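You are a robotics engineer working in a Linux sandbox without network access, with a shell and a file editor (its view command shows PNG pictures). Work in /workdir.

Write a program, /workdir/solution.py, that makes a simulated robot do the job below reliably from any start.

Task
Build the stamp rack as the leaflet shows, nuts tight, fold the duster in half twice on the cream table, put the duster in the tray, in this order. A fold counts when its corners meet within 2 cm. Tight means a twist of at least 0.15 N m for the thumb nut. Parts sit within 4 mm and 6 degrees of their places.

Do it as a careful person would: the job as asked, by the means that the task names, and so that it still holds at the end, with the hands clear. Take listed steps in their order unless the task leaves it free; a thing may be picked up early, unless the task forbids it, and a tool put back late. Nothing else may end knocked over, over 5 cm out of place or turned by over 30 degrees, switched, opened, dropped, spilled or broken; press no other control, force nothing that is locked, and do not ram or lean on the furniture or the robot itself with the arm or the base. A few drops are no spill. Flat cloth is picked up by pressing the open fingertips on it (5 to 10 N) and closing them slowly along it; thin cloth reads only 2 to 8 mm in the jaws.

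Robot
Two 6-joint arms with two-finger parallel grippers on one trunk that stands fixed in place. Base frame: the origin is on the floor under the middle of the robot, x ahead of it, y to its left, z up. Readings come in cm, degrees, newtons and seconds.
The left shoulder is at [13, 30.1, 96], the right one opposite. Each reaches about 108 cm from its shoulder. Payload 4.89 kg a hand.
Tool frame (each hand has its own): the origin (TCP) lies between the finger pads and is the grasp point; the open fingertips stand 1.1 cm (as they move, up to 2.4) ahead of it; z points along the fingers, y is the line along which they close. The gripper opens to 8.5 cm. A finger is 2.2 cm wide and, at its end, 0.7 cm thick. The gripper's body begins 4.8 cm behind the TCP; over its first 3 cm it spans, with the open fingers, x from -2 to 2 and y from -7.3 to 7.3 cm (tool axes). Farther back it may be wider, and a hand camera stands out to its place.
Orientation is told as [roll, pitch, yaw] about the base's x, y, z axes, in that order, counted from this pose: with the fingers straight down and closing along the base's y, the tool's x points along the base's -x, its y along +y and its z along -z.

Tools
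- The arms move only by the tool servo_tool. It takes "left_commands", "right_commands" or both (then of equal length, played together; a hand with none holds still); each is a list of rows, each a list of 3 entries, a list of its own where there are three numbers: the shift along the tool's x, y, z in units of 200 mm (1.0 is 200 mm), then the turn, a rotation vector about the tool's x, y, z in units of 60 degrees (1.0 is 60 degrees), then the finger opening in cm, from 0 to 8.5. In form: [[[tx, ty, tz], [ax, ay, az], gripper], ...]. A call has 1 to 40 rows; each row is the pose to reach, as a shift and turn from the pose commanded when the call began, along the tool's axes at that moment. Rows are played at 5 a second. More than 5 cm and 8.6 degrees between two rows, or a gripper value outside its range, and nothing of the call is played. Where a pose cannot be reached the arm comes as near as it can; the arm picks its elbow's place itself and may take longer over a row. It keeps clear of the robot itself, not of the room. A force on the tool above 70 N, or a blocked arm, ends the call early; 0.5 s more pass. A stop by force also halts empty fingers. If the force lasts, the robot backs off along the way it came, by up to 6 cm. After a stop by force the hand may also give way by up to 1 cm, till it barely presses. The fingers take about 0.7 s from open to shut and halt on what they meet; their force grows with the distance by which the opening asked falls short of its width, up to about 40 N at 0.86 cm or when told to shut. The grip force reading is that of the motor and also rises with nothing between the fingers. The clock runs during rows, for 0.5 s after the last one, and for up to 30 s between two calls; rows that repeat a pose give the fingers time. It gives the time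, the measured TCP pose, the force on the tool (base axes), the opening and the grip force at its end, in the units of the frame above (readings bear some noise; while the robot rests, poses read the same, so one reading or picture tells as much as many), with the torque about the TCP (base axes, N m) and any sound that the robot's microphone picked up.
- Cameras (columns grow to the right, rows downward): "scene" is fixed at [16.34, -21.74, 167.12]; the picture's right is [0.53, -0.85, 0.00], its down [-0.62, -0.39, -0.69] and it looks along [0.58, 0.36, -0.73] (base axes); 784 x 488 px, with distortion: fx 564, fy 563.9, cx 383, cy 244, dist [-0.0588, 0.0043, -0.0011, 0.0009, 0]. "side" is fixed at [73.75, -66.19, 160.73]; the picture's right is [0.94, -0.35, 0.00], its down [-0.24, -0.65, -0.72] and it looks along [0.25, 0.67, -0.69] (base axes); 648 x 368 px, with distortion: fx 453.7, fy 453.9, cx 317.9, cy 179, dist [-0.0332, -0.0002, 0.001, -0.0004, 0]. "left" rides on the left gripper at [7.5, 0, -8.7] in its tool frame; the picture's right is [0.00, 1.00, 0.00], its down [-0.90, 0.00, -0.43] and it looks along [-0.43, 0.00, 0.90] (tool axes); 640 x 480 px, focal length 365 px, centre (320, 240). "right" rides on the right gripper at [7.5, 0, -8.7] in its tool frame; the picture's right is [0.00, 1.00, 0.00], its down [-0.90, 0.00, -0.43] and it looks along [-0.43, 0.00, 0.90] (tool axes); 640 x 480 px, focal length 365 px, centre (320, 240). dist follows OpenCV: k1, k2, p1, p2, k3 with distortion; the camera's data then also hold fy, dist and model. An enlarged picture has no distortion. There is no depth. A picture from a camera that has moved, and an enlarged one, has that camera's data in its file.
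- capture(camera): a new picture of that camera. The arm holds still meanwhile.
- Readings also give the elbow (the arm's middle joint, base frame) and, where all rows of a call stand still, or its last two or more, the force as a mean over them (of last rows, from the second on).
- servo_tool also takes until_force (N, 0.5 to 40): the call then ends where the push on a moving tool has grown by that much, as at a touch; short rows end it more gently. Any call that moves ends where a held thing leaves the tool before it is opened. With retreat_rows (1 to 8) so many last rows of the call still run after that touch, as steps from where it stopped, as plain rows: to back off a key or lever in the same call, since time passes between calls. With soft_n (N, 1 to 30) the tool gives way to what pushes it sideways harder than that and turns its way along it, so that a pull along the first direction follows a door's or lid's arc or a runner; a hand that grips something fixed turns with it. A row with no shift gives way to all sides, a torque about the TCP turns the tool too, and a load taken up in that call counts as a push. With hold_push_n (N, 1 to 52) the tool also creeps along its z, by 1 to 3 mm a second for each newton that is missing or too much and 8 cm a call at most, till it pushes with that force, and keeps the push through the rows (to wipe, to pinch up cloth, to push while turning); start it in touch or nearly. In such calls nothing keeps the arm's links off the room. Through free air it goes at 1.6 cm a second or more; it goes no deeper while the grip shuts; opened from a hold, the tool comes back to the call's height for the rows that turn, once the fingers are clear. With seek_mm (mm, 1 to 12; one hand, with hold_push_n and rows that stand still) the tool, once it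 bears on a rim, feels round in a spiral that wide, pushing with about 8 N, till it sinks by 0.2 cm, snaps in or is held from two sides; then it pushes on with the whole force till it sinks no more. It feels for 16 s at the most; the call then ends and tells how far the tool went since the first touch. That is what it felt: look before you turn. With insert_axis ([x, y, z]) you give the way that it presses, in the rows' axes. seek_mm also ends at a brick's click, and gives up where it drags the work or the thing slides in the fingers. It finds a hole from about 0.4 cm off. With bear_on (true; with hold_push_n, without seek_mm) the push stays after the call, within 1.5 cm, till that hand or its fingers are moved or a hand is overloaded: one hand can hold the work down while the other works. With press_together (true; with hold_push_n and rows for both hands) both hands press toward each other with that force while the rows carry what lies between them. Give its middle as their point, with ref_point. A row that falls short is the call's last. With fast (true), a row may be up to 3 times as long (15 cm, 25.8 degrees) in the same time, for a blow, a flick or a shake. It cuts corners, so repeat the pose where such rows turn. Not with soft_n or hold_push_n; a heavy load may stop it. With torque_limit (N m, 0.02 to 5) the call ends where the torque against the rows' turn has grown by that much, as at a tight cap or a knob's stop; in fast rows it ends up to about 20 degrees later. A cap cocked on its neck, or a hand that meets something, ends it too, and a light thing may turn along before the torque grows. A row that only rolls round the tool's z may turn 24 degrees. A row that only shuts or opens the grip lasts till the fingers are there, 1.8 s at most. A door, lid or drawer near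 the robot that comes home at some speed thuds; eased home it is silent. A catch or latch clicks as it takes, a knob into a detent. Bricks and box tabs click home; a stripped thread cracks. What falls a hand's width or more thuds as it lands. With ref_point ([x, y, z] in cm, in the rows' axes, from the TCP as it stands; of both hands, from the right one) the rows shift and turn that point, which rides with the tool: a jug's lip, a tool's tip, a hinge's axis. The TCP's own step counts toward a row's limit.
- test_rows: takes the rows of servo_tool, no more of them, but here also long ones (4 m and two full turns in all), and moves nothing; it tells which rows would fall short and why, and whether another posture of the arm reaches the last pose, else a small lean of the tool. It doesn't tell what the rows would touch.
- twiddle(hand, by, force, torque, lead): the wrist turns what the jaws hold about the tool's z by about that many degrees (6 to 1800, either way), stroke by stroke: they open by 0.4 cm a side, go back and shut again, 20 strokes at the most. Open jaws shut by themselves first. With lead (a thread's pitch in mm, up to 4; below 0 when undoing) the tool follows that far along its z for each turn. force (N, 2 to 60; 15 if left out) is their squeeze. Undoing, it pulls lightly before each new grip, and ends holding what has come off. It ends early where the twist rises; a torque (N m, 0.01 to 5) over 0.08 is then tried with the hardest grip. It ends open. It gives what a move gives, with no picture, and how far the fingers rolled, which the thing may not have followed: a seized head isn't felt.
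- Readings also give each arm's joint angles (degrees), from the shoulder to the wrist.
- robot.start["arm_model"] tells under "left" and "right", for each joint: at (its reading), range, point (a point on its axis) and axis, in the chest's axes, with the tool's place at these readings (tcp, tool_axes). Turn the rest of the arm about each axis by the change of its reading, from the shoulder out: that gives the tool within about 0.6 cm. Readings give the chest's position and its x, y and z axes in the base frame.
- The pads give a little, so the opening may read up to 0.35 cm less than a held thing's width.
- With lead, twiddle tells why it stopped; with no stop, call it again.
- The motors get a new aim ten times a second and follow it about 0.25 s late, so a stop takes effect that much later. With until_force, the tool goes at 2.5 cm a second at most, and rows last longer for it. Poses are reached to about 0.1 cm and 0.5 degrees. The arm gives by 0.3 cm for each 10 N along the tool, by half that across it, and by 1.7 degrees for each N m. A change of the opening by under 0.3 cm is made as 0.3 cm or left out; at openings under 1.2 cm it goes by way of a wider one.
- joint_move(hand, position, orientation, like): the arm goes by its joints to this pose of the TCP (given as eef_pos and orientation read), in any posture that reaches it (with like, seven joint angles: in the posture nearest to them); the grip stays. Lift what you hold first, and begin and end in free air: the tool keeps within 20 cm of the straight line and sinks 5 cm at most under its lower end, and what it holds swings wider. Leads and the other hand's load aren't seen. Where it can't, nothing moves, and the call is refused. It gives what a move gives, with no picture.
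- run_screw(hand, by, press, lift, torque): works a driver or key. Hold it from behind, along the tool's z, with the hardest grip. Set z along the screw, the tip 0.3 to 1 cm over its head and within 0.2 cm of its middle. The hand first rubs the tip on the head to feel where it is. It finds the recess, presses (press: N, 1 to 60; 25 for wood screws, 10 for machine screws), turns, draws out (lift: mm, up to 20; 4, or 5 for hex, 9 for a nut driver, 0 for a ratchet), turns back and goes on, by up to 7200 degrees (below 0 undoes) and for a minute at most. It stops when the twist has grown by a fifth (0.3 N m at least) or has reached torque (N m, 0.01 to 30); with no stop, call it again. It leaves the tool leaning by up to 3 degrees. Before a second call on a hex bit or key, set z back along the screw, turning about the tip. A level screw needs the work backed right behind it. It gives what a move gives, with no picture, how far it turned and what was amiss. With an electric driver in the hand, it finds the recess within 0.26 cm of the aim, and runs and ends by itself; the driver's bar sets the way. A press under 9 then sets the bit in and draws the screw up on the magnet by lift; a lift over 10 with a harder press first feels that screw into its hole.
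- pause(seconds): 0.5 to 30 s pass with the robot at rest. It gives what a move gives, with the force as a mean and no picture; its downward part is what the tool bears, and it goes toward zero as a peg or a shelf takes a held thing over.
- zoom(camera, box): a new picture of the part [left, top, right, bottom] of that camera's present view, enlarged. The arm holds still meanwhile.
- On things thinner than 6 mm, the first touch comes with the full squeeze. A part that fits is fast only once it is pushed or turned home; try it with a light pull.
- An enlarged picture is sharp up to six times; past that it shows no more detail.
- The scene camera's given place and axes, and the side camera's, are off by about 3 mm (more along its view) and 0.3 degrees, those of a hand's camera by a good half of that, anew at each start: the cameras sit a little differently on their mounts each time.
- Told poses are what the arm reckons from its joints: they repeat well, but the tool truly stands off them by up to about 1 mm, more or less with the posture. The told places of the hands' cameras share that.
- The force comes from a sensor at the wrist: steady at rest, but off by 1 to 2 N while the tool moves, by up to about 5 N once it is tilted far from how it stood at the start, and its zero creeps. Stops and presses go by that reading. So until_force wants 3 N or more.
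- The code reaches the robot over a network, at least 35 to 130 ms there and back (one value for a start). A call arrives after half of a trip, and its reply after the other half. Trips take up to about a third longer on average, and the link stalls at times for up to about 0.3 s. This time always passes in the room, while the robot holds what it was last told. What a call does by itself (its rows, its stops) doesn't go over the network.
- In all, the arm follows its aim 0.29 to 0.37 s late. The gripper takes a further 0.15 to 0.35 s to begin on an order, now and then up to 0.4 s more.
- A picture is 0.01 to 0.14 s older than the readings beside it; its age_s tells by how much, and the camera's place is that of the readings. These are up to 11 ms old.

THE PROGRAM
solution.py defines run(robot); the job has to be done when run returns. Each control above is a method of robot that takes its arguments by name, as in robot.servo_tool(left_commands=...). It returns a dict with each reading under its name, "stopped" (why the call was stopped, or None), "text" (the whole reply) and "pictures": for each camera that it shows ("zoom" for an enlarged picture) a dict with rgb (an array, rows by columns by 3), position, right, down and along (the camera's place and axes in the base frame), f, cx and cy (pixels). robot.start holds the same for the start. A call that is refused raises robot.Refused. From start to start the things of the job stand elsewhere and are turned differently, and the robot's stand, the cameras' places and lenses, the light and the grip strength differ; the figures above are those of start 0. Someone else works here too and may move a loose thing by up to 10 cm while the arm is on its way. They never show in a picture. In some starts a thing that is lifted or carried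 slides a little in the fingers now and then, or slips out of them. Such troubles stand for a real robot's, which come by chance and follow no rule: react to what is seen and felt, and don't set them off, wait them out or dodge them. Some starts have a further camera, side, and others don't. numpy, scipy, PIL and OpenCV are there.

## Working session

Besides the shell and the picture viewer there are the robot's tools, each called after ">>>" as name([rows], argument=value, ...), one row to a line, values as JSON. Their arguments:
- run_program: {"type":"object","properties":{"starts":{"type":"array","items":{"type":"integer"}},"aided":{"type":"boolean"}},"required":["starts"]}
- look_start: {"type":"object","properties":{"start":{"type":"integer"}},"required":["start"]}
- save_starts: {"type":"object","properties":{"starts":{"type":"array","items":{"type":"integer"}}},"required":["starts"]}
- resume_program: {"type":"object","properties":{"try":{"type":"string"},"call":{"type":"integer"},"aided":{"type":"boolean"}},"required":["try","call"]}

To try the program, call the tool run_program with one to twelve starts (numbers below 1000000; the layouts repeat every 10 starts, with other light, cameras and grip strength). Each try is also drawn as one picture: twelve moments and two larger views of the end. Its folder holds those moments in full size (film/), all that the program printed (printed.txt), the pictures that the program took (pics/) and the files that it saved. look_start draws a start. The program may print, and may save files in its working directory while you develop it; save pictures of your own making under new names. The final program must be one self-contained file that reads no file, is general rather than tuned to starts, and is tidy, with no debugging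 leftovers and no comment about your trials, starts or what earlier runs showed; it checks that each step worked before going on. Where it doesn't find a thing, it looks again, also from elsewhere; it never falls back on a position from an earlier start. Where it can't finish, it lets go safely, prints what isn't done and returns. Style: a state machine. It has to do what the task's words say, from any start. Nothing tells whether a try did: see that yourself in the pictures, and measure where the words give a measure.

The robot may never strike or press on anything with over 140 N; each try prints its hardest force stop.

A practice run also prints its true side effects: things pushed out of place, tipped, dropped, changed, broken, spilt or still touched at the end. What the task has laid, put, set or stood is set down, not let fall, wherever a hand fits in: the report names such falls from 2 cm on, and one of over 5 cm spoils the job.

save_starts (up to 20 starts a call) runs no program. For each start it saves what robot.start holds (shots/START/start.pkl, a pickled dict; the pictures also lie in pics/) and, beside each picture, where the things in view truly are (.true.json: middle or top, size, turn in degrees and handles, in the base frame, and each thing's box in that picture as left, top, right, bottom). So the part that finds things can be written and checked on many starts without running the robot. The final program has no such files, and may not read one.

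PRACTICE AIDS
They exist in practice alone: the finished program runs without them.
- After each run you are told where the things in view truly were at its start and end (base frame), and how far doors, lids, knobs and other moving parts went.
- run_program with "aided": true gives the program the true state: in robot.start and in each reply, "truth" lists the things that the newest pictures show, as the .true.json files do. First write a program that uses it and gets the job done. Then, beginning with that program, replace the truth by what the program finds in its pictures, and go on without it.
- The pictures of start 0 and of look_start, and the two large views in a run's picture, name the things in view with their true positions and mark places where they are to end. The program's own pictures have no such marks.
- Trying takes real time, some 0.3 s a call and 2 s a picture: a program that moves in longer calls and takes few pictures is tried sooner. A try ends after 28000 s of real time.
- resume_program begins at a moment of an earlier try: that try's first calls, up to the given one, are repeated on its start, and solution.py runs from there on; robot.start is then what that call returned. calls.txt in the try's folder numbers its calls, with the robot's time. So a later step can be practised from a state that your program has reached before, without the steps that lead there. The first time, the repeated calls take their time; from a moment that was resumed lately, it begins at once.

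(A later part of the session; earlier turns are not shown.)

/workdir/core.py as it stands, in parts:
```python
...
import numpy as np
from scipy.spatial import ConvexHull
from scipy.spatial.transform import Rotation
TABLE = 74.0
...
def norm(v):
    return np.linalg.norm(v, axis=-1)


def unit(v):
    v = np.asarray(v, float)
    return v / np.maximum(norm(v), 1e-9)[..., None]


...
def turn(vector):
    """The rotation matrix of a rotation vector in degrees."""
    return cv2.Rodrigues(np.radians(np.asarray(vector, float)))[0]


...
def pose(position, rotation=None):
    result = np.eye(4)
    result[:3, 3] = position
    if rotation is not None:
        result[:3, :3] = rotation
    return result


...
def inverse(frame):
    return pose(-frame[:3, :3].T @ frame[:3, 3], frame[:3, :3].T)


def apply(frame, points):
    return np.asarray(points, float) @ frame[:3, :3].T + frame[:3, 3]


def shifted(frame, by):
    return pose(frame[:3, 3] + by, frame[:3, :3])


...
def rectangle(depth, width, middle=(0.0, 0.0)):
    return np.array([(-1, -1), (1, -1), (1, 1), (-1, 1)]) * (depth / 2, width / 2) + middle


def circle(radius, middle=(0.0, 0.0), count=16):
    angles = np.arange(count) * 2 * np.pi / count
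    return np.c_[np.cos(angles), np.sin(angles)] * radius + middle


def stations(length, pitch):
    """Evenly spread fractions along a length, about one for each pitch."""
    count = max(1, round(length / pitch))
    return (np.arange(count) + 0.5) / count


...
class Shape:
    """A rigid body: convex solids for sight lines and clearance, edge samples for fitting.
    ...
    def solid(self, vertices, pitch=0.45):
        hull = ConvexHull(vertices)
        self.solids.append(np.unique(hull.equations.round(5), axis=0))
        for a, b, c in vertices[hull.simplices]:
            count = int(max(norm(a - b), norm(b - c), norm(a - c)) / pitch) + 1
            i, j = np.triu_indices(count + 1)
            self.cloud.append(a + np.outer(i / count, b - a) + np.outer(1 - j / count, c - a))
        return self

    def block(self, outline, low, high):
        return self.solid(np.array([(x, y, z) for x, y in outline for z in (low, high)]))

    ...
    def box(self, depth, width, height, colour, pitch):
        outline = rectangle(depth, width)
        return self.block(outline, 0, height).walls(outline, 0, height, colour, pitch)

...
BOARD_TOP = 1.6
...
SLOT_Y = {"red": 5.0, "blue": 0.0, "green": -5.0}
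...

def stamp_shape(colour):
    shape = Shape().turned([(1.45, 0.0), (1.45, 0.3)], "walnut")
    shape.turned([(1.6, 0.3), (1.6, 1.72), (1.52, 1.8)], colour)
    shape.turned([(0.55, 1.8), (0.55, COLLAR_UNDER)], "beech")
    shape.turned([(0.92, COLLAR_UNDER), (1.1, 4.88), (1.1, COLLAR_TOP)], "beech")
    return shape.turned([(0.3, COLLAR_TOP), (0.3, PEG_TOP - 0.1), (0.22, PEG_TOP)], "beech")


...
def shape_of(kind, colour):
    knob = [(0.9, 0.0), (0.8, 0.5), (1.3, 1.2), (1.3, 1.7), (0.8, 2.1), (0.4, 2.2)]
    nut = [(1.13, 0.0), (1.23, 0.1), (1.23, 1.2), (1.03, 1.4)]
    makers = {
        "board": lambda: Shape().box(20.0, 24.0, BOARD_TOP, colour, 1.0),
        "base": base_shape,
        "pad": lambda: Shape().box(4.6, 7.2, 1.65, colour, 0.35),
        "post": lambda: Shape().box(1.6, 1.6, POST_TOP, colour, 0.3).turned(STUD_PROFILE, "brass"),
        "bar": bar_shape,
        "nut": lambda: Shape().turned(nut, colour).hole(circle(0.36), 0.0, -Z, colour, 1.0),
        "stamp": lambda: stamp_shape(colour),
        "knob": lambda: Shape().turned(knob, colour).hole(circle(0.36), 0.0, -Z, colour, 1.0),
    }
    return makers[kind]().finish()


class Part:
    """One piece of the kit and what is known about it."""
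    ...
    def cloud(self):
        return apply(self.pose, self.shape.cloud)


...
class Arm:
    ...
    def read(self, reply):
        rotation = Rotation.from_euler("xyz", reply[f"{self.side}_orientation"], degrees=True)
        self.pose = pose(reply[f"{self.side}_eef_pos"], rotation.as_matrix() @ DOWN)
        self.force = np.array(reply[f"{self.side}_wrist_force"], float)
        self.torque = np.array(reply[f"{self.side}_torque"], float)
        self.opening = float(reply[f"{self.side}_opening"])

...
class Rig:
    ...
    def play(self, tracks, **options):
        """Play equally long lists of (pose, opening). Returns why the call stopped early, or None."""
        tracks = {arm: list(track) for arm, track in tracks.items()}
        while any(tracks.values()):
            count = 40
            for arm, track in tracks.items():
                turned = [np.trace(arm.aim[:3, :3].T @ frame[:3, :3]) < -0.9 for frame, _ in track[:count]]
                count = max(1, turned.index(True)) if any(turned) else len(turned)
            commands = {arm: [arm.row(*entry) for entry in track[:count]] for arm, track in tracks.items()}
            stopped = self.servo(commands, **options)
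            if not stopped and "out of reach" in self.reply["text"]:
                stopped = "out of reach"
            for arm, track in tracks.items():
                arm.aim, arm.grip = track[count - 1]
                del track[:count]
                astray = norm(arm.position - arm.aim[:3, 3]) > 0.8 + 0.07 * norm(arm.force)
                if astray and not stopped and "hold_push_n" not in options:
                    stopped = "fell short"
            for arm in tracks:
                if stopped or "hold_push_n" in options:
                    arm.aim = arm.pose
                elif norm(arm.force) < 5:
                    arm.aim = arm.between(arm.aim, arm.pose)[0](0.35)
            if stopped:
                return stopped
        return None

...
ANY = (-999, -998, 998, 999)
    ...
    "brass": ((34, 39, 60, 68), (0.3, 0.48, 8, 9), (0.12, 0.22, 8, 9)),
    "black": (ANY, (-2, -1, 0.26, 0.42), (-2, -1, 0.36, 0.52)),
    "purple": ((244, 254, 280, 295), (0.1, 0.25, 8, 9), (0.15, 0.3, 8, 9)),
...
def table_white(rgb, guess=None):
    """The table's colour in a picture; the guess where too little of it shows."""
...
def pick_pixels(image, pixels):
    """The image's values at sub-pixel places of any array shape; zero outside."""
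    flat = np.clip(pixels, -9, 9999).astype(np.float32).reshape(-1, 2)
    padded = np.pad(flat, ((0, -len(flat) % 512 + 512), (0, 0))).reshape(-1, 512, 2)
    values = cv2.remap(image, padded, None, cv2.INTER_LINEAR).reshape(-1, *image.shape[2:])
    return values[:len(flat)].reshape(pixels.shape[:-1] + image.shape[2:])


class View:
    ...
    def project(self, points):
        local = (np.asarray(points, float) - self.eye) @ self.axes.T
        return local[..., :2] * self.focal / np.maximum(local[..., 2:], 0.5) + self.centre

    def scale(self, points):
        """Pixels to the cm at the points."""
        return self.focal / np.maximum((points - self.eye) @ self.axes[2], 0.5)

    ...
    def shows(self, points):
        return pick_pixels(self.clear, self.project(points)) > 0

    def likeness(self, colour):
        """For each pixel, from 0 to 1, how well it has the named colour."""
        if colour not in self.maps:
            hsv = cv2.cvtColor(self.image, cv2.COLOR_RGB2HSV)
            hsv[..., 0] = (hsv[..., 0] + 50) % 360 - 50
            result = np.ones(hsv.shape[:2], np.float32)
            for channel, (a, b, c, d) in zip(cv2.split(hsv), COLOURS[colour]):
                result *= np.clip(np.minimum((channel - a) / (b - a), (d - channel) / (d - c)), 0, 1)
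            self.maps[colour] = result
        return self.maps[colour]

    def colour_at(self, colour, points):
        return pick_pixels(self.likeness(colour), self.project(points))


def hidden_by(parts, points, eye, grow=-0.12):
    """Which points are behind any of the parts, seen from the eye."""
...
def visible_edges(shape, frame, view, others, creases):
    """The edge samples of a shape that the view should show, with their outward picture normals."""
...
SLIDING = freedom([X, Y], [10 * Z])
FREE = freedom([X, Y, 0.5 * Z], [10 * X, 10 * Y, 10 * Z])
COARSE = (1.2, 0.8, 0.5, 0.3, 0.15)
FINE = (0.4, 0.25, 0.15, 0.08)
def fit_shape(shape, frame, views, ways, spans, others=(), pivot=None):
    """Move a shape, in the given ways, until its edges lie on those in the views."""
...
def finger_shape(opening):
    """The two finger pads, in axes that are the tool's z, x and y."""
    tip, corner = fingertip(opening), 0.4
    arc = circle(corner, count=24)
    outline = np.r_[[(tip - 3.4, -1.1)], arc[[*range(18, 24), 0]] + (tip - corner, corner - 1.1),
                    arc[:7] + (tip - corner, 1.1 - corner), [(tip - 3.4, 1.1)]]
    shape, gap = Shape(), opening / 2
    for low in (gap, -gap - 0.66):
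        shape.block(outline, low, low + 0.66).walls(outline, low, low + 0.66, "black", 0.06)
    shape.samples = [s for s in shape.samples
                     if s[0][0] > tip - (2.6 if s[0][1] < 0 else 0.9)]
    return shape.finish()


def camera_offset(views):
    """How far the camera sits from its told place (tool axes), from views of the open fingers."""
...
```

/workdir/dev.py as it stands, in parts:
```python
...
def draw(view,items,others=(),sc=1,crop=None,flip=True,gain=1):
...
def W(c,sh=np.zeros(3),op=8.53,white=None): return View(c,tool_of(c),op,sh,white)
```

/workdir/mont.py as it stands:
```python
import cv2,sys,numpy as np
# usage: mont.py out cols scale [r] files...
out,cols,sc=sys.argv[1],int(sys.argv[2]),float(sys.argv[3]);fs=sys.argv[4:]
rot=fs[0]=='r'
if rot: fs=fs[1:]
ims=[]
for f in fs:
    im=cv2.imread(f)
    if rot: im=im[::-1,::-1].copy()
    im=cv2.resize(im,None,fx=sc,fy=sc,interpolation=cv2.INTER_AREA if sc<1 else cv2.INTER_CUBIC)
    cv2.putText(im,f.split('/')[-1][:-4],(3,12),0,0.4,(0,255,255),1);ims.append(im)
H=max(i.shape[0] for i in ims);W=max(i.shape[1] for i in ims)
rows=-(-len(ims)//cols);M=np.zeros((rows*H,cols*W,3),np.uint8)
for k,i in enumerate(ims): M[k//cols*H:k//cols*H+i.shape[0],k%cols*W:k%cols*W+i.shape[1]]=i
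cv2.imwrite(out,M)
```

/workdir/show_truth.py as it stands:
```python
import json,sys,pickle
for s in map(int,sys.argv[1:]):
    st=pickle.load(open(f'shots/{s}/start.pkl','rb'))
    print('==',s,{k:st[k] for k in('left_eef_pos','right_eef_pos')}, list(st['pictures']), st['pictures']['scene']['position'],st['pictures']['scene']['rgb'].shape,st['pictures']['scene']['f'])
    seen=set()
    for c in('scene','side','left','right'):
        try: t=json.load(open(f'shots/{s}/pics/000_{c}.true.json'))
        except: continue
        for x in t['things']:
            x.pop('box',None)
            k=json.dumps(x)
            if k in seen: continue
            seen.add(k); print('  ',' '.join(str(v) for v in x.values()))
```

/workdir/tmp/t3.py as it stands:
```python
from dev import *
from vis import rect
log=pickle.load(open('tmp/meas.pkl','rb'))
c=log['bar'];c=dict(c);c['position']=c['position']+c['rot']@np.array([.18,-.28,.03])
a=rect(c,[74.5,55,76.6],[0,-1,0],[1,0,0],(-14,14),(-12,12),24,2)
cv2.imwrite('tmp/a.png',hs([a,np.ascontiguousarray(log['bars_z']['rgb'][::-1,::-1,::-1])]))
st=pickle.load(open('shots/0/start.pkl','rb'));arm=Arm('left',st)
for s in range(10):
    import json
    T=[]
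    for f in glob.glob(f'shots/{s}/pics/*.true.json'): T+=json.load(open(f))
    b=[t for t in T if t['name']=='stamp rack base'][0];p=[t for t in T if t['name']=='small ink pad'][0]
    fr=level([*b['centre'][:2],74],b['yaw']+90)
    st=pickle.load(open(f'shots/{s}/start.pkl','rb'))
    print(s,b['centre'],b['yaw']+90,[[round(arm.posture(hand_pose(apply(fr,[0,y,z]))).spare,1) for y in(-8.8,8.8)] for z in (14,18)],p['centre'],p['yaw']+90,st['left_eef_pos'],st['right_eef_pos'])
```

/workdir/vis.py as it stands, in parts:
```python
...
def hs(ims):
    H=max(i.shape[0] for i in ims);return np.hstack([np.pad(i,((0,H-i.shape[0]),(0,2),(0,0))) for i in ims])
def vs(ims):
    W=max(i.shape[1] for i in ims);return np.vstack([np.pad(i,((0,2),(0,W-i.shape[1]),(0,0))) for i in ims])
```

View /workdir/tmp/a.png

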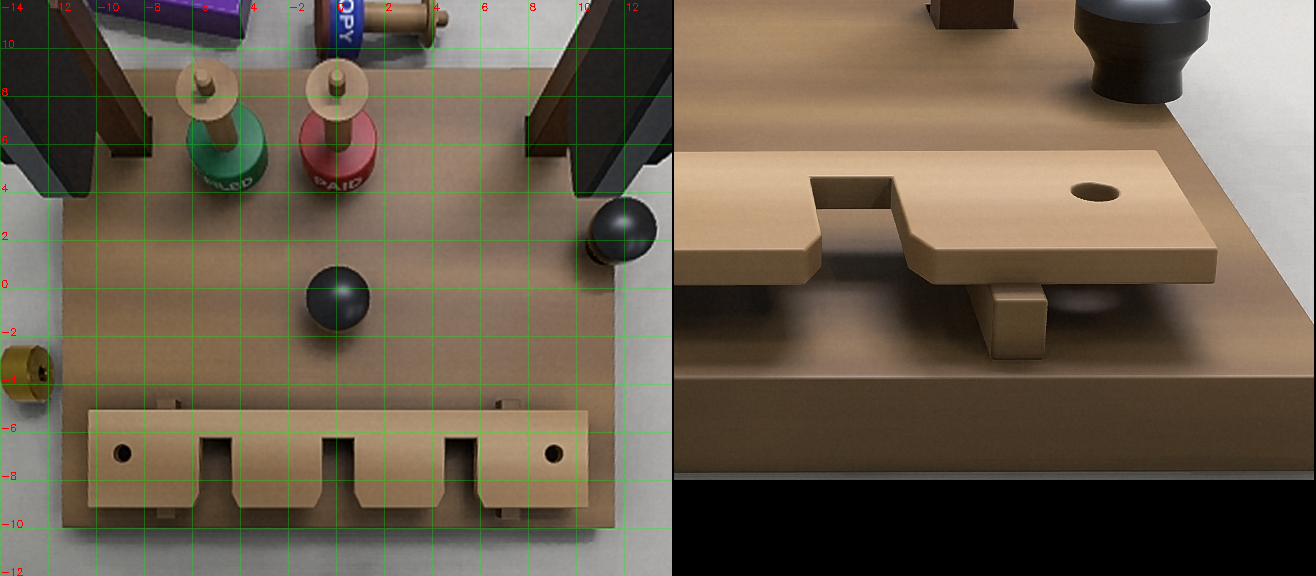

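```bash
cd /workdir && sed -i "s/T+=json.load(open(f))/T+=json.load(open(f))['things']/" tmp/t3.py && export PYTHONPATH=$PYTHONPATH:/workdir; python3 tmp/t3.py; python3 show_truth.py 0 | grep -v -E "stamp|nut|post|slotted|pad" | cut -c1-200
cat > tmp/t4.py <<'E'
from dev import *
ims=[]
for s in (4,5,9):
    lg=pickle.load(open(f'runs/003_start{s}/log.pkl','rb'));ims.append(hs([cv2.resize(o['pictures']['left']['rgb'][::-1,::-1,::-1],None,fx=.75,fy=.75,interpolation=cv2.INTER_AREA) for o in lg[1:]]))
cv2.imwrite('tmp/a.png',vs(ims))
E
python3 tmp/t4.py
```

```text
0 [90.7, 48.0, 75.1] 0.0 [[np.float64(5.8), np.float64(4.5)], [np.float64(4.8), np.float64(3.6)]] [90.5, 68.0, 74.8] 0.0 [53.3, 54.08, 99.84] [56.09, -0.34, 98.98]
1 [95.4, 47.2, 75.1] 0.0 [[np.float64(1.1), np.float64(0.1)], [np.float64(0.2), np.float64(-0.8)]] [97.6, 65.9, 74.8] 20.0 [47.34, 45.57, 102.68] [55.99, -1.97, 98.2]
2 [94.9, 41.7, 75.1] -1.0 [[np.float64(1.3), np.float64(1.1)], [np.float64(0.4), np.float64(0.2)]] [89.6, 62.5, 74.8] -11.0 [39.33, 45.58, 100.79] [56.06, -0.71, 107.9]
3 [98.6, 39.4, 75.1] -7.0 [[np.float64(-1.7), np.float64(-3.3)], [np.float64(-2.5), np.float64(-4.1)]] [95.8, 57.0, 74.8] -5.0 [58.79, 51.34, 106.05] [55.93, -2.82, 108.94]
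4 [95.8, 41.4, 75.1] -3.0 [[np.float64(0.7), np.float64(-0.1)], [np.float64(-0.2), np.float64(-1.0)]] [98.2, 61.9, 74.8] 7.0 [54.58, 40.73, 99.87] [55.95, -4.07, 100.01]
5 [91.3, 39.4, 75.1] 1.0 [[np.float64(4.3), np.float64(5.1)], [np.float64(3.4), np.float64(4.2)]] [92.0, 58.9, 74.8] 14.0 [43.22, 46.64, 103.88] [56.02, -2.34, 101.21]
6 [92.4, 40.3, 75.1] 13.0 [[np.float64(1.6), np.float64(5.8)], [np.float64(0.7), np.float64(4.8)]] [91.9, 64.5, 74.8] 25.0 [55.68, 55.88, 107.96] [64.36, -6.63, 98.36]
7 [91.1, 51.8, 75.1] -3.0 [[np.float64(5.9), np.float64(3.0)], [np.float64(4.9), np.float64(2.1)]] [90.8, 69.1, 74.8] -4.0 [38.66, 46.45, 102.08] [46.95, 6.57, 98.32]
8 [94.6, 53.1, 75.1] 0.0 [[np.float64(1.9), np.float64(-0.2)], [np.float64(1.0), np.float64(-1.1)]] [90.1, 70.1, 74.8] 2.0 [38.57, 51.91, 107.7] [56.01, 2.25, 106.81]
9 [93.0, 42.6, 75.1] -14.0 [[np.float64(5.3), np.float64(1.0)], [np.float64(4.3), np.float64(0.1)]] [90.2, 64.2, 74.8] 16.0 [41.68, 47.92, 107.61] [56.05, -1.08, 102.9]
== 0 {'left_eef_pos': [53.3, 54.08, 99.84], 'right_eef_pos': [56.09, -0.34, 98.98]} ['scene', 'right', 'left', 'side'] [ 16.34 -21.74 167.12] (488, 784, 3) 564.0
   duster [82.4, 24.0, 75.9] [[73.1, 26.1, 75.0], [75.1, 15.6, 75.7], [90.4, 15.4, 74.1], [90.5, 32.3, 75.3]] 80.0 [[76.5, 17.2, 74.1], [73.1, 26.1, 75.0], [86.7, 27.1, 74.1], [90.4, 15.4, 74.1]] 0.32
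   cream table [98.5, 29.0, 74.0] [118.0, 78.0] -90.0
   duster tray [82.2, -10.0, 74.4] [22.4, 22.4] -65.0
```

View /workdir/tmp/a.png

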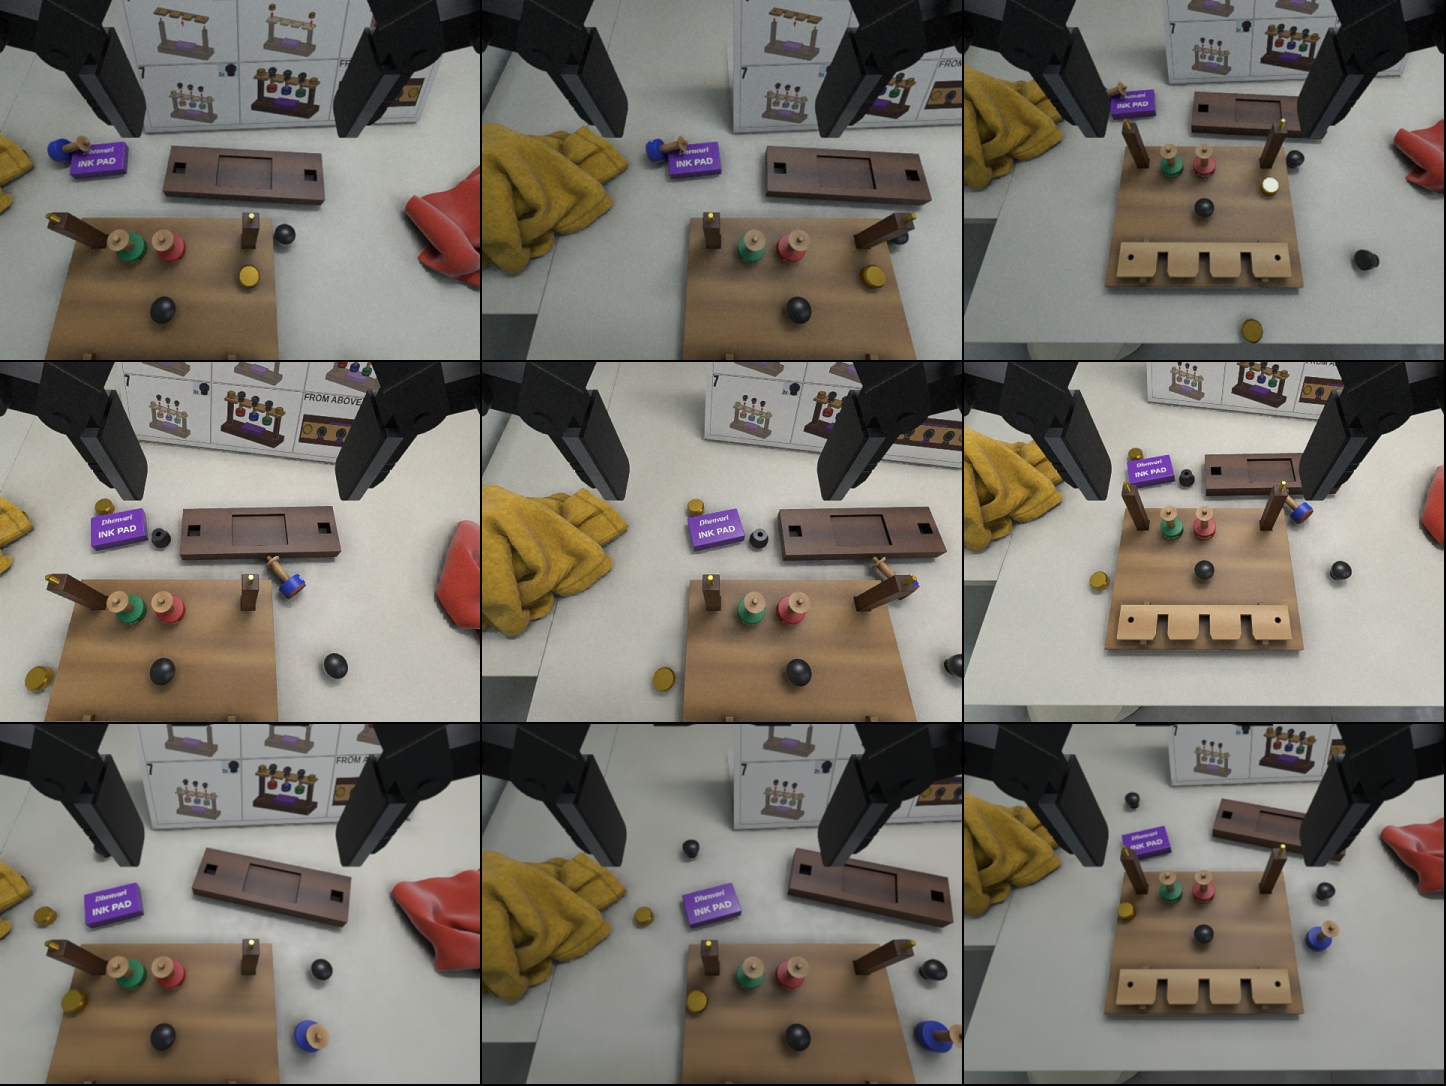

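```bash
cd /workdir && python3 -c "
import pickle
st=pickle.load(open('shots/0/start.pkl','rb'))
m=st['arm_model']['left'];print(m['range'],m['at'])
"; grep -h -o "left hand out of.\{0,200\}" -r runs/*/printed.txt | head -3; grep -n "yaw\|ori(" exp1.py | head -30; ls runs
```

```text
[[-170.0, 170.0], [-95.0, 112.0], [0.0, 0.0], [2.0, 164.0], [-66.0, 273.0], [-170.0, 170.0], [-175.0, 175.0]] [-30.27, 0.73, 0.0, 110.9, 111.56, 89.98, -30.29]
left hand out of
left hand out of
9:        print('   T',[(t['centre'],t['yaw'],t['tilt']) for t in o['truth'] if t['name']in(name,'stamp rack base') and t['centre'][0]>88])
18:    def pick(name,x,y,zt,w,yaw,m=1.2,up=95):
19:        L.go([L.p[0],L.p[1],max(L.p[2],up-3)]);L.go([x,y,up-3],ori(0,0,yaw),g=w+m)
22:        fine([x,y,zt+tip(w)+2],ori(0,0,yaw));L.go([x,y,zt+tip(w)],step=1,hold=1);L.go(g=0);say('grip');off=np.array([x,y])-L.pos[:2];L.go([x,y,up],step=3)
23:    def put(x,y,z,yaw,F,dz):
24:        L.go([x,y,L.p[2]],ori(0,0,yaw));L.go([x,y,z+1.5]);fine([x,y,z+0.3],ori(0,0,yaw))
002_start0
003_start1
003_start2
003_start3
003_start4
003_start5
003_start6
003_start7
003_start8
003_start9
004_start0
005_start0
006_start2
007_start0
008_start0
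009_start0
```

```bash
cd /workdir && grep -h -B3 -A3 "left hand out of" -r runs/*/printed.txt | head -20; grep -h "out of" runs/*/calls.txt | head -3 | cut -c1-400; tail -3 runs/009_start0/calls.txt | cut -c1-300
```

```text
left_grip_force: 0.0
left_joint angles: [-8.2, 69.3, 0.0, 6.9, 69.3, 90.9, -8.2]
left_elbow: [45.39, 47.01, 110.99]
left hand out of
SHORT clock: 7.1
left_eef_pos: [91.72, 43.24, 95.25]
left_orientation: [0.1, 7.3, 0.0]
--
left_grip_force: 0.1
left_joint angles: [-9.5, 70.5, 0.0, 4.2, 67.5, 91.3, -9.4]
left_elbow: [45.58, 47.91, 110.19]
left hand out of
SHORT clock: 15.7
left_eef_pos: [47.08, 53.85, 90.07]
left_orientation: [0.1, -46.1, -0.1]
232 380.9 s servo_tool
233 382.1 s servo_tool
234 382.2 s capture
```

```bash
cd /workdir && python3 - <<'E'
import re
def sub(f,a,b,n=1):
    s=open(f).read();assert a in s,(f,a);open(f,'w').write(s.replace(a,b,n))
sub('src/15_shapes.py','''def stamp_shape(colour):''','''def board_shape():
    shape = Shape().box(20.0, 24.0, BOARD_TOP, "oak", 1.0)
    for side in (1, -1):
        shape.block(rectangle(5.0, 0.8, (-7.0, 7.0 * side)), BOARD_TOP, BOARD_TOP + 1.0)
    return shape


def stamp_shape(colour):''')
sub('src/15_shapes.py','''lambda: Shape().box(20.0, 24.0, BOARD_TOP, colour, 1.0)''','board_shape')
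sub('src/15_shapes.py','''knob = [(0.9, 0.0), (0.8, 0.5), (1.3, 1.2), (1.3, 1.7), (0.8, 2.1), (0.4, 2.2)]''','''knob = [(0.92, 0.0), (0.85, 0.5), (1.3, 1.2), (1.3, 1.7), (0.9, 2.08), (0.45, 2.2)]''')
sub('src/30_vision.py','shape, gap = Shape(), opening / 2\n','shape, gap = Shape(), opening / 2 + 0.03\n')
sub('src/20_arm.py','"out of reach" in self.reply["text"]','"hand out of" in self.reply["text"]')
E
cat > ed.py <<'E'
def sub(f,a,b,n=1):
    f=f if '/' in f or f.endswith('.py') else __import__('glob').glob(f'/workdir/src/{f}*')[0]
    s=open(f).read();assert a in s,(f,a);assert n!=1 or s.count(a)==1,('many',a);open(f,'w').write(s.replace(a,b))
def subdef(f,start,end,new):
    f=__import__('glob').glob(f'/workdir/src/{f}*')[0]
    s=open(f).read();i=s.index(start);j=s.index(end,i+1) if end else len(s);open(f,'w').write(s[:i]+new+s[j:])
E
cat > src/40_bench.py <<'E'
# ---------------------------------------------------------------- where the parts are

SURE = 0.42
RESTING_TILTS = {"post": (0, 90), "nut": (0, 90), "knob": (0, 180, 72), "stamp": (0, 98, 72)}
YAW_PERIODS = {"board": 180, "base": 180, "pad": 180, "post": 90, "bar": 360}
PACKED = {"bar": [(-6.8, 0.0, BOARD_TOP + 1.0)], "post": [(7.0, -9.0, 0.4), (7.0, 9.0, 0.4)]}
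UPSIDE_DOWN = turn(X * 180)


def resting_rotations(part):
    """The ways in which a part may lie on something flat."""
    step = float(np.clip(65 / part.shape.radius, 6, 36))
    for tilt in RESTING_TILTS.get(part.kind, (0,)):
        period = 360 if tilt % 180 else YAW_PERIODS.get(part.kind, step)
        for share in stations(period, step):
            yield turn(Z * (share - 0.5) * period) @ turn(Y * tilt)


def outline_scores(shape, frame, shifts, views, others):
    """For each shift of a shape, how well the views show its colour inside a contrasting outline."""
    middle = apply(frame, shape.middle)
    total, count = np.zeros(len(shifts)), np.full(len(shifts), 12.0)
    for view in views:
        edges = visible_edges(shape, frame, view, others, False)
        rows = slice(None, None, len(edges.points) // 40 + 1)
        pixels = edges.pixels[rows] + (view.project(middle + shifts) - view.project(middle))[:, None]
        band = edges.normals[rows] * view.scale(middle) * np.clip(0.1 * shape.radius, 0.28, 0.6)
        contrast = norm(pick_pixels(view.image, pixels + band) - pick_pixels(view.image, pixels - band))
        marks = 0.2 + 0.8 * np.tanh(contrast / 0.2)
        for colour in set(edges.colours[rows]):
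            columns = edges.colours[rows] == colour
            inside, outside = (pick_pixels(view.likeness(colour), (pixels + side * band)[:, columns])
                               for side in (-1, 1))
            marks[:, columns] *= inside * (1 - 0.4 * outside)
        shown = pick_pixels(view.clear, pixels) > 0
        total += (marks * shown).sum(1)
        count += shown.sum(1)
    return total / count


def hole_evidence(frame, views):
    """Above zero if the views show a nut's hole at the foot of this pose, below zero if at its top."""
    evidence = 0.0
    for view, (z, face) in itertools.product(views, ((0.0, -1), (1.4, 1))):
        core, ring = (apply(frame, np.c_[circle(radius), np.full(16, z)]) for radius in (0.15, 0.7))
        facing = face * unit(view.eye - core[0]) @ frame[:3, 2]
        if facing > 0.2 and view.shows(ring).all():
            core, ring = (np.median(pick_pixels(view.image, view.project(p))[:, 0]) for p in (core, ring))
            evidence -= face * facing * np.clip(0.78 - core / ring, -0.2, 0.2)
    return evidence


class Bench:
    """What is known about the things on the table, and how to find them in pictures."""

    def __init__(self):
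        self.board, self.base = Part("board", "oak"), Part("base", "walnut")
        self.parts = [self.board, self.base, Part("bar", "beech"), Part("post", "walnut"),
                      Part("post", "walnut"), Part("pad", "purple")]
        self.parts += [Part("stamp", colour) for colour in SLOT_Y]
        self.parts += [Part("knob", "black") for _ in SLOT_Y] + [Part("nut", "brass") for _ in range(2)]
        self.heaps = np.zeros((0, 3))

    def known(self, *without):
        return [part for part in self.parts if part.pose is not None and part not in without]

    @property
    def limits(self):
        """The low and high corner of the work area: from the table's edge to the leaflet."""
        if self.board.pose is None:
            return np.array([55.0, 20.0]), np.array([100.0, 90.0])
        return self.board.middle[:2] + (-15.0, -48.0), self.board.middle[:2] + (28.0, 28.0)

    def grid(self, pitch):
        low, high = self.limits
        xs, ys = np.meshgrid(*(np.arange(a, b, pitch) for a, b in zip(low, high)), indexing="ij")
        return np.stack([xs, ys, np.full(xs.shape, TABLE)], -1)

    def floor(self, points, *without):
        """The height of the flat surface that a thing at each point would rest on."""
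        heights = np.full(np.shape(points)[:-1], TABLE)
        for part in self.known(*without):
            if part.kind in ("board", "base", "pad") and part.tilt < 6:
                local, corner = apply(inverse(part.pose), points), 2 * part.shape.middle - part.shape.hull.min(0)
                top = part.pose[2, 3] + (BOARD_TOP if part is self.board else corner[2])
                over = (np.abs(local[..., :2]) < corner[:2]).all(-1)
                heights = np.where(over, np.maximum(heights, top), heights)
        return heights

    def map_heaps(self, views):
        """Mark the large heaps of cloth, which are obstacles and no parts."""
        grid = self.grid(1.0) + 2.0 * Z
        votes = sum(view.shows(grid) * np.maximum(view.colour_at("red", grid), view.colour_at("brass", grid))
                    for view in views)
        mask = (votes > 0.4 * np.maximum(sum(view.shows(grid) for view in views), 1)) & (self.floor(grid) == TABLE)
        mask = cv2.morphologyEx(mask.astype(np.uint8), cv2.MORPH_OPEN, np.ones((5, 5), np.uint8))
        self.heaps = grid[mask > 0]

    def patches(self, part, views, near):
        """Groups of places that show the part's colour and are not explained by a known part."""
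        pitch = 0.35 if part.round else 0.5 if part.shape.radius < 8 else 0.8
        grid = self.grid(pitch)
        grid[..., 2] = self.floor(grid, part) + 1.3
        wanted = np.ones(grid.shape[:2], bool) if near is None else norm((grid - near)[..., :2]) < 1 + part.shape.radius
        others = [other for other in self.known(part) if other.middle[2] > TABLE + 1.5 or other.round
                  or other.colour == part.colour]
        votes, count = np.zeros(wanted.shape), np.zeros(wanted.shape)
        for view in views:
            shown = view.shows(grid)
            found = wanted & shown & (view.colour_at(part.colour, grid) > 0.5)
            lowered = grid[found] + 1.6 * unit(grid[found] - view.eye) * (not part.round)
            found[found] = ~hidden_by(others, lowered, view.eye, 0.1)
            votes, count = votes + found, count + shown
        mask = (votes > 0) & (votes >= 0.4 * count)
        mask = cv2.morphologyEx(mask.astype(np.uint8), cv2.MORPH_OPEN, np.ones((2, 2), np.uint8))
        number, labels = cv2.connectedComponents(mask)
        groups = []
        for label in range(1, number):
            area = (labels == label).sum() * pitch ** 2
            if 0.45 * part.shape.radius < area < (45 if part.round else 900):
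                grown = cv2.dilate((labels == label).astype(np.uint8), np.ones((3, 3), np.uint8))
                groups.append(grid[grown > 0])
        return sorted(groups, key=len, reverse=True)[:6]

    def guesses(self, part, views, near):
        """Rough poses of the part, the most likely first."""
        anchor = Z * 1.1 if part.kind == "stamp" else part.shape.middle
        found = []
        for places, rotation in itertools.product(self.patches(part, views, near), list(resting_rotations(part))):
            middle = places.mean(0)
            frame = pose(middle - rotation @ anchor, rotation)
            frame[2, 3] = middle[2] - 1.3 - (part.shape.hull @ rotation[2]).min()
            scores = outline_scores(part.shape, frame, places - middle, views, self.known(part, self.board))
            found.append((scores.max(), shifted(frame, places[scores.argmax()] - middle)))
        found.sort(key=lambda entry: -entry[0])
        flat = [entry for entry in found[3:] if abs(entry[1][2, 2]) > 0.99]
        return [frame for score, frame in found[:3] + flat[:2] if score > max(0.15, 0.6 * found[0][0])]

    def refine(self, part, frame, views, spans):
        """Fit a part from a rough pose; a pose that is not level has to fit clearly better."""
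        others = self.known(part)
        if abs(frame[2, 2]) > 0.999:
            level_fit = fit_shape(part.shape, frame, views, SLIDING, spans, others)
            if part.round or level_fit.score > 0.6 or len(views) < 2:
                return level_fit
            fit = fit_shape(part.shape, level_fit.pose, views, FREE, spans, others)
            tipped = abs(fit.pose[2, 2]) < 0.997 and fit.score > level_fit.score + 0.08
            return fit if tipped else level_fit
        fit = fit_shape(part.shape, frame, views, FREE if len(views) > 1 else SLIDING, spans, others)
        hull = apply(fit.pose, part.shape.hull)
        gaps = hull[:, 2] - self.floor(0.8 * hull + 0.2 * hull.mean(0), part)
        return fit._replace(score=fit.score - 0.04 - 0.2 * np.clip(abs(gaps.min()) - 0.35, 0, 1))

    def search(self, part, views, near=None):
        """Find a part in the views, in any pose. Returns whether it was found."""
        frames = [] if part.pose is None else [part.pose]
        if self.board.pose is not None and near is None:
            frames += [self.board.pose @ pose(place) for place in PACKED.get(part.kind, ())]
        fits = self.vacant(part, [self.refine(part, frame, views, FINE) for frame in frames])
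        if part.round or not any(fit.score > SURE + 0.1 for fit in fits):
            spans = COARSE[1:] if part.round else COARSE
            fits += self.vacant(part, [self.refine(part, frame, views, spans)
                                       for frame in self.guesses(part, views, near)])
        best = max(fits, key=lambda fit: fit.score, default=None)
        part.score = 0 if best is None else best.score  #DEV
        if best is None or best.score < SURE - 0.12:
            return False
        part.pose = best.pose
        if part.kind == "nut" and hole_evidence(part.pose, views) < 0:
            part.pose = part.pose @ pose(2 * part.shape.middle, UPSIDE_DOWN)
        return True

    def vacant(self, part, fits):
        """The fits that do not put the part where another one is."""
        return [fit for fit in fits if not any(
            (other.shape.depth(apply(inverse(other.pose) @ fit.pose, part.shape.core)) > 0.1).mean() > 0.35
            for other in self.known(part, self.base if part.kind == "pad" else None))]

    def update(self, views):
        """Find every loose part anew."""
        loose = [part for part in self.parts if not part.fitted]
        for part in loose:
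            if part.pose is not None and self.refine(part, part.pose, views, FINE).score < SURE:
                part.pose = None
        for part in loose:
            if part.pose is None:
                self.search(part, views)
        self.map_heaps(views)
E
python3 - <<'E'
import sys;sys.path.insert(0,'/workdir')
from ed import *
sub('15','''        return self

    def depth(''','''        self.core = 0.75 * self.cloud[::len(self.cloud) // 60 + 1] + 0.25 * self.middle
        return self

    def depth(''')
E
cat > build.py <<'E'
import glob,sys
final='--final' in sys.argv
parts=[open(f).read().rstrip('\n') for f in sorted(glob.glob('/workdir/src/*.py'))]
core='\n\n\n'.join(parts)+'\n'
open('/workdir/core.py','w').write(core)
if final: core=''.join(l for l in core.splitlines(True) if '#DEV' not in l)
open('/workdir/solution.py','w').write(core+''.join('\n\n'+open(f).read() for f in sys.argv[1:] if not f.startswith('--')))
compile(open('/workdir/solution.py').read(),'solution.py','exec')
E
cat > tmp/t5.py <<'E'
from dev import *
NAMES={'base':'stamp rack base','pad':'small ink pad','post':'rack post','bar':'slotted bar','stamp':'round stamp','nut':'thumb nut','knob':'stamp knob'}
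for s in map(int,sys.argv[1:]):
    lg=pickle.load(open(f'runs/003_start{s}/log.pkl','rb'));P=[o['pictures']['left'] for o in lg]
    T=[t for o in lg for t in o['truth']]
    sh=camera_offset([W(P[1])])[0];wh=table_white(P[3]['rgb']);views=[W(c,sh,white=wh) for c in P[1:]]
    b=Bench();t=time.time();b.update(views);out=f'== {s} {time.time()-t:.1f}s heaps {len(b.heaps)}: '
    for p in b.parts:
        if p.pose is None: out+=f'\n   {p.name} MISSING {p.score:.2f}\n';continue
        if p.kind=='board': out+=f'board {p.middle[:2]} {p.score:.2f}|';continue
        tr=min((t for t in T if t['name']==NAMES[p.kind]),key=lambda t:norm(p.middle-t['centre']));e=norm(p.middle-tr['centre'])
        bad=e>.45 or abs(p.tilt-tr['tilt'])>6
        out+=f"{p.name[:5]} {p.score:.2f}"+(f" e{e:.2f} tilt {p.tilt:.0f}/{tr['tilt']}"+('!!!' if bad else '') if bad or tr['tilt'] else '')+'|'
    print(out)
    cv2.imwrite(f'tmp/s{s}.png',hs([draw(v,[(p.shape,p.pose) for p in b.known()],b.known()) for v in views]))
E
python3 build.py; export PYTHONPATH=$PYTHONPATH:/workdir; python3 tmp/t5.py 1 2 3 4 5 6 7 8 9
```

```text
== 1 3.1s heaps 60: board [79.39 55.07] 0.81|base 0.78|bar 0.71|post 0.69|post 0.55|pad 0.85|red s 0.60|blue  0.58|green 0.57|knob 0.77|knob 0.69|knob 0.66|nut 0.75|nut 0.67|
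== 2 3.4s heaps 60: board [74.42 55.02] 0.70|base 0.69|bar 0.73|post 0.67|post 0.64|pad 0.72|red s 0.64|blue  0.62 e0.22 tilt 98/99|green 0.57|knob 0.80|knob 0.84|knob 0.65|nut 0.73|nut 0.71 e0.20 tilt 88/90|
== 3 3.9s heaps 221: board [79.72 50.16] 0.75|base 0.69|bar 0.68|post 0.60|post 0.51|pad 0.77|red s 0.56|blue  0.51|green 0.50|knob 0.66 e0.47 tilt 0/0!!!|knob 0.66|knob 0.62|nut 0.59 e0.34 tilt 95/90|
   nut MISSING 0.00

== 4 3.0s heaps 110: board [79.19 50.05] 0.78|base 0.65|bar 0.73|post 0.67|post 0.53|pad 0.70|red s 0.62|blue  0.56 e0.26 tilt 70/69|green 0.56|knob 0.68|knob 0.64 e0.31 tilt 70/69|knob 0.73|nut 0.67|nut 0.53|
== 5 3.1s heaps 57: board [74.61 50.09] 0.82|base 0.74|bar 0.71|post 0.70|post 0.60|pad 0.87|red s 0.65|blue  0.65 e0.18 tilt 89/90|green 0.56|knob 0.73|knob 0.72|knob 0.72 e0.16 tilt 180/180|nut 0.74|nut 0.74|
== 6 3.1s heaps 175: board [74.59 55.  ] 0.79|base 0.75|bar 0.72|post 0.65|post 0.58|pad 0.75|red s 0.59|blue  0.59|green 0.54|knob 0.71|knob 0.69|knob 0.57 e0.08 tilt 70/69|nut 0.72|nut 0.69|
== 7 3.0s heaps 197: board [74.7 59.9] 0.81|base 0.74|bar 0.73|post 0.67|post 0.58|pad 0.77|red s 0.61|
   blue stamp MISSING 0.00
green 0.53|knob 0.74|knob 0.73|knob 0.69|nut 0.75|nut 0.68 e0.40 tilt 89/0!!!|
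== 8 3.0s heaps 60: board [74.47 64.96] 0.79|base 0.73|bar 0.73|post 0.66|post 0.61|pad 0.78|red s 0.61|blue  0.63|green 0.56|knob 0.75|knob 0.73 e0.06 tilt 180/180|knob 0.70|nut 0.84|nut 0.81|
== 9 3.2s heaps 138: board [74.54 55.01] 0.72|base 0.63|bar 0.73|post 0.59|post 0.56|pad 0.74|red s 0.60|blue  0.56|green 0.52|knob 0.76 e0.15 tilt 73/0!!!|knob 0.70|knob 0.65|nut 0.64|nut 0.63|
```

```bash
cd /workdir && python3 mont.py tmp/a.png 1 0.75 tmp/s3.png tmp/s7.png; python3 show_truth.py 3 7 | grep -E "nut|round|==" | cut -c1-90
```

```text
== 3 {'left_eef_pos': [58.79, 51.34, 106.05], 'right_eef_pos': [55.93, -2.82, 108.94]} ['s
   round stamp [85.5, 50.0, 78.5] [3.2, 3.2, 5.8] -90.0 0 [75.6, 81.4]
   round stamp [75.9, 35.8, 76.9] [3.2, 3.2, 5.8] -66.0 0 [74.0, 79.8]
   round stamp [85.5, 54.6, 78.5] [3.2, 3.2, 5.8] -90.0 0 [75.6, 81.4]
   thumb nut [88.6, 34.5, 74.7] [2.5, 2.5, 1.4] 10.0 0 [74.0, 75.4]
   thumb nut [79.2, 63.9, 75.2] [2.5, 2.5, 1.4] -6.0 90 [73.7, 76.7]
== 7 {'left_eef_pos': [38.66, 46.45, 102.08], 'right_eef_pos': [46.95, 6.57, 98.32]} ['sce
   round stamp [80.5, 60.0, 78.5] [3.2, 3.2, 5.8] -90.0 0 [75.6, 81.4]
   round stamp [61.3, 59.9, 76.9] [3.2, 3.2, 5.8] 66.0 0 [74.0, 79.8]
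   round stamp [80.5, 64.6, 78.5] [3.2, 3.2, 5.8] -90.0 0 [75.6, 81.4]
   thumb nut [93.1, 76.1, 74.7] [2.5, 2.5, 1.4] 141.0 0 [74.0, 75.4]
   thumb nut [82.5, 54.9, 76.3] [2.5, 2.5, 1.4] 74.0 0 [75.6, 77.0]
```

View /workdir/tmp/a.png

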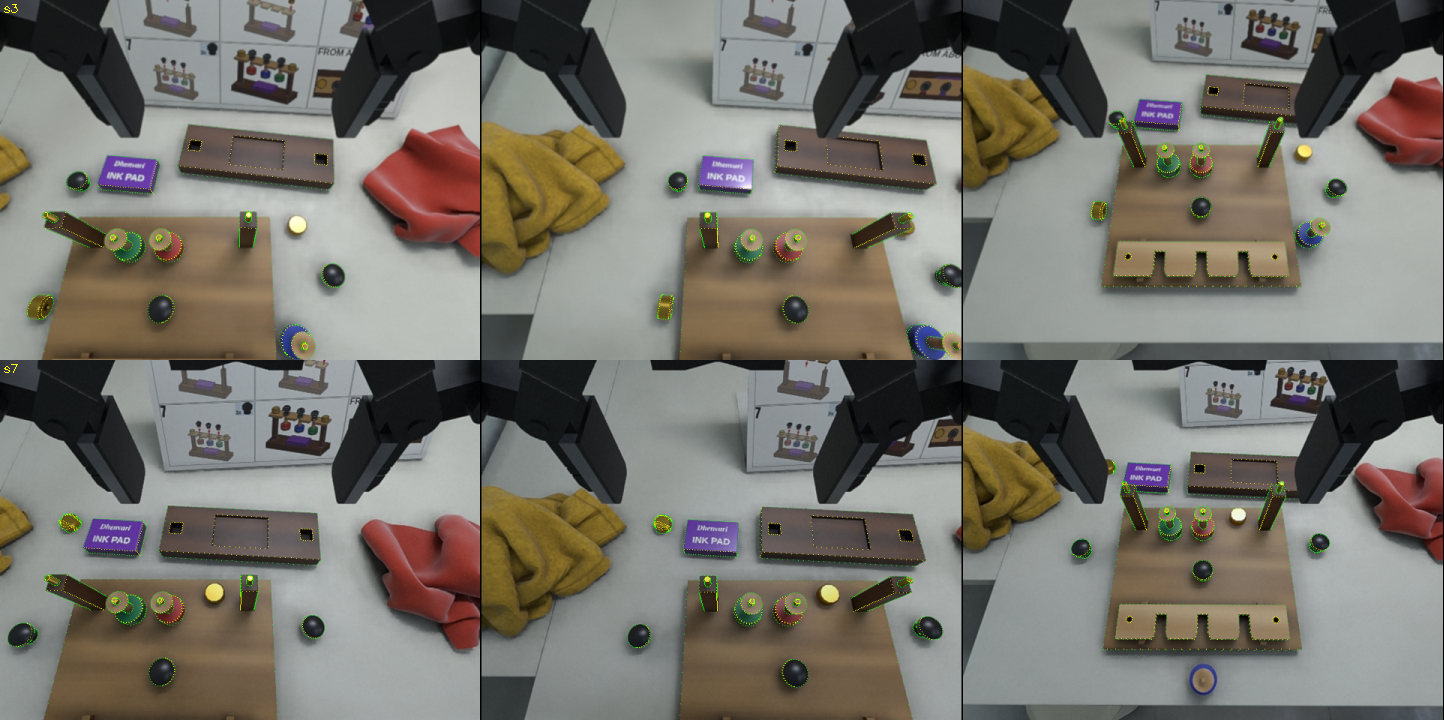

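```bash
cd /workdir && python3 - <<'E'
import sys;sys.path.insert(0,'/workdir')
from ed import *
sub('30','''    "black":''','''    "sheen": ((38, 44, 75, 95), (0.06, 0.12, 8, 9), (1.08, 1.2, 8, 9)),
    "glare": (ANY, ANY, (1.25, 1.35, 8, 9)),
    "black":''')
sub('30','''            self.maps[colour] = result''','''            if colour == "brass":
                result = np.maximum.reduce([result, self.likeness("sheen"), self.likeness("glare")])
            self.maps[colour] = result''')
subdef('40','    def vacant','    def update','''    def vacant(self, part, fits):
        """The fits that do not put the part where another one is."""
        others = self.known(part, self.base)
        return [fit for fit in fits if not any(
            (other.shape.depth(apply(inverse(other.pose) @ fit.pose, part.shape.core)) > 0).mean() > 0.3
            or norm(apply(fit.pose, part.shape.middle) - other.middle) < 1.2 for other in others)]

''')
sub('40','''        mask = cv2.morphologyEx(mask.astype(np.uint8), cv2.MORPH_OPEN, np.ones((2, 2), np.uint8))
        number''','''        mask = cv2.morphologyEx(binary_fill_holes(mask).astype(np.uint8), cv2.MORPH_OPEN, np.ones((2, 2), np.uint8))
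        number''')
sub('00','from scipy.spatial import','from scipy.ndimage import binary_fill_holes\nfrom scipy.spatial import')
E
python3 build.py; export PYTHONPATH=$PYTHONPATH:/workdir; python3 tmp/t5.py 3 4 7; ls runs/007_start0 runs/005_start0; cut -c1-210 runs/007_start0/printed.txt | head -42
```

```text
== 3 2.9s heaps 221: board [79.72 50.16] 0.75|base 0.69|bar 0.68|post 0.60|post 0.54|pad 0.77|red s 0.56|blue  0.51|green 0.50|knob 0.66 e0.47 tilt 0/0!!!|knob 0.66|knob 0.62|nut 0.59 e0.34 tilt 95/90|nut 0.58 e0.51 tilt 84/0!!!|
== 4 2.9s heaps 110: board [79.19 50.05] 0.78|base 0.65|bar 0.73|post 0.67|post 0.58|pad 0.70|red s 0.62|blue  0.56 e0.26 tilt 70/69|green 0.56|knob 0.68|knob 0.64 e0.31 tilt 70/69|knob 0.73|nut 0.67|nut 0.63|
== 7 2.9s heaps 197: board [74.7 59.9] 0.81|base 0.74|bar 0.73|post 0.67|post 0.62|pad 0.77|red s 0.61|blue  0.60|green 0.53|knob 0.74|knob 0.73|knob 0.69|nut 0.75|nut 0.56|
runs/005_start0:
calls.txt
film
film.png
pics
printed.txt
solution.py

runs/007_start0:
calls.txt
film
film.png
pics
printed.txt
solution.py
over [90.69 47.99 79.37] F [ 0.  -0.6 -0.5] Tz 0.0 op 4.6 40.2 t 16.1
   >> 
seek [90.18 48.   78.52] F [-3.8 -7.9  7.7] Tz 0.27 op 4.6 40.0 t 33.8
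   >> the left tool went since the first touch: [-0.49, -0.01, 0.0]
   T [([90.3, 47.9, 75.1], -90.0, 0), ([90.2, 48.0, 76.4], -90.0, 0)]
over [90.84 39.54 85.37] F [-0.1  0.   0.3] Tz -0.01 op 1.59 40.1 t 50.5
   >> 
seek [90.82 39.57 85.3 ] F [ 0.2 -1.1  8.1] Tz -0.02 op 1.59 39.4 t 67.7
   >> the left tool went since the first touch: [-0.02, 0.05, -0.04]
   T [([90.3, 48.0, 75.1], -90.0, 0), ([90.9, 39.6, 81.8], -90.0, 0)]
over [90.39 56.82 85.51] F [ 0.  -0.2  0.5] Tz 0.0 op 1.59 39.6 t 83.2
   >> 
seek [90.43 56.86 85.28] F [-2.8 -1.6  9.8] Tz 0.0 op 1.59 40.0 t 100.7
   >> the left tool went since the first touch: [0.04, 0.05, -0.04]
   T [([90.3, 48.0, 75.1], -90.0, 0), ([91.0, 56.9, 81.8], -88.0, 0), ([90.9, 39.6, 81.8], -90.0, 0)]
over [90.51 45.67 88.66] F [-1.6  0.  22.3] Tz 0.01 op 4.0 39.3 t 118.4
   >> 
seek [90.57 45.79 88.71] F [-0.8 -0.8  8.9] Tz -0.01 op 4.0 39.2 t 135.3
   >> the left tool went since the first touch: [0.06, 0.12, 0.02]
   T [([90.3, 48.0, 75.1], -90.0, 0)]
over [90.68 39.21 89.73] F [-2.1 -1.1 27.4] Tz 0.01 op 0.0 27.7 t 153.2
   >> 
seek [90.67 38.98 89.77] F [ 0.5 -0.4  4.4] Tz -0.01 op 0.0 28.0 t 170.1
   >> the left tool went since the first touch: [-0.01, -0.24, 0.03]
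tw [90.68 38.97 89.77] F [ 0.1 -0.2  0. ] Tz -0.01 op 0.0 28.3 t 172.2
   >> fingers rolled: 0.0 | strokes: 0 | stopped: the jaws are shut, and hold nothing
[0.2, 0.1, -0.3] the jaws are shut, and hold nothing
tw [90.68 38.97 89.77] F [ 0.2 -0.2  0.2] Tz -0.01 op 0.0 27.9 t 174.4
   >> fingers rolled: 0.0 | strokes: 0 | stopped: the jaws are shut, and hold nothing
[0.2, 0.1, -0.3] the jaws are shut, and hold nothing
tw [90.68 38.97 89.77] F [ 0.3 -0.2  0.2] Tz 0.0 op 0.0 28.4 t 176.6
   >> fingers rolled: 0.0 | strokes: 0 | stopped: the jaws are shut, and hold nothing
[0.2, 0.1, -0.3] the jaws are shut, and hold nothing
   T [([90.3, 48.0, 75.1], -90.0, 0)]
over [90.65 56.75 88.54] F [-0.6 -0.8 -0.1] Tz -0.02 op 2.44 40.3 t 194.7
   >> 
seek [90.66 56.77 80.54] F [ 0.  -0.4 -0.1] Tz 0.01 op 2.44 39.8 t 207.4
   >> 
tw [90.64 56.78 80.18] F [-0.2 -0.8  0. ] Tz -0.01 op 0.0 31.8 t 228.4
   >> fingers rolled: 130.0 | strokes: 2 | stopped: the grip shut on nothing
[-0.3, -0.1, 49.8] the grip shut on nothing
tw [90.64 56.78 80.18] F [-0.2 -0.4 -0.2] Tz -0.01 op 0.0 32.3 t 230.6
```

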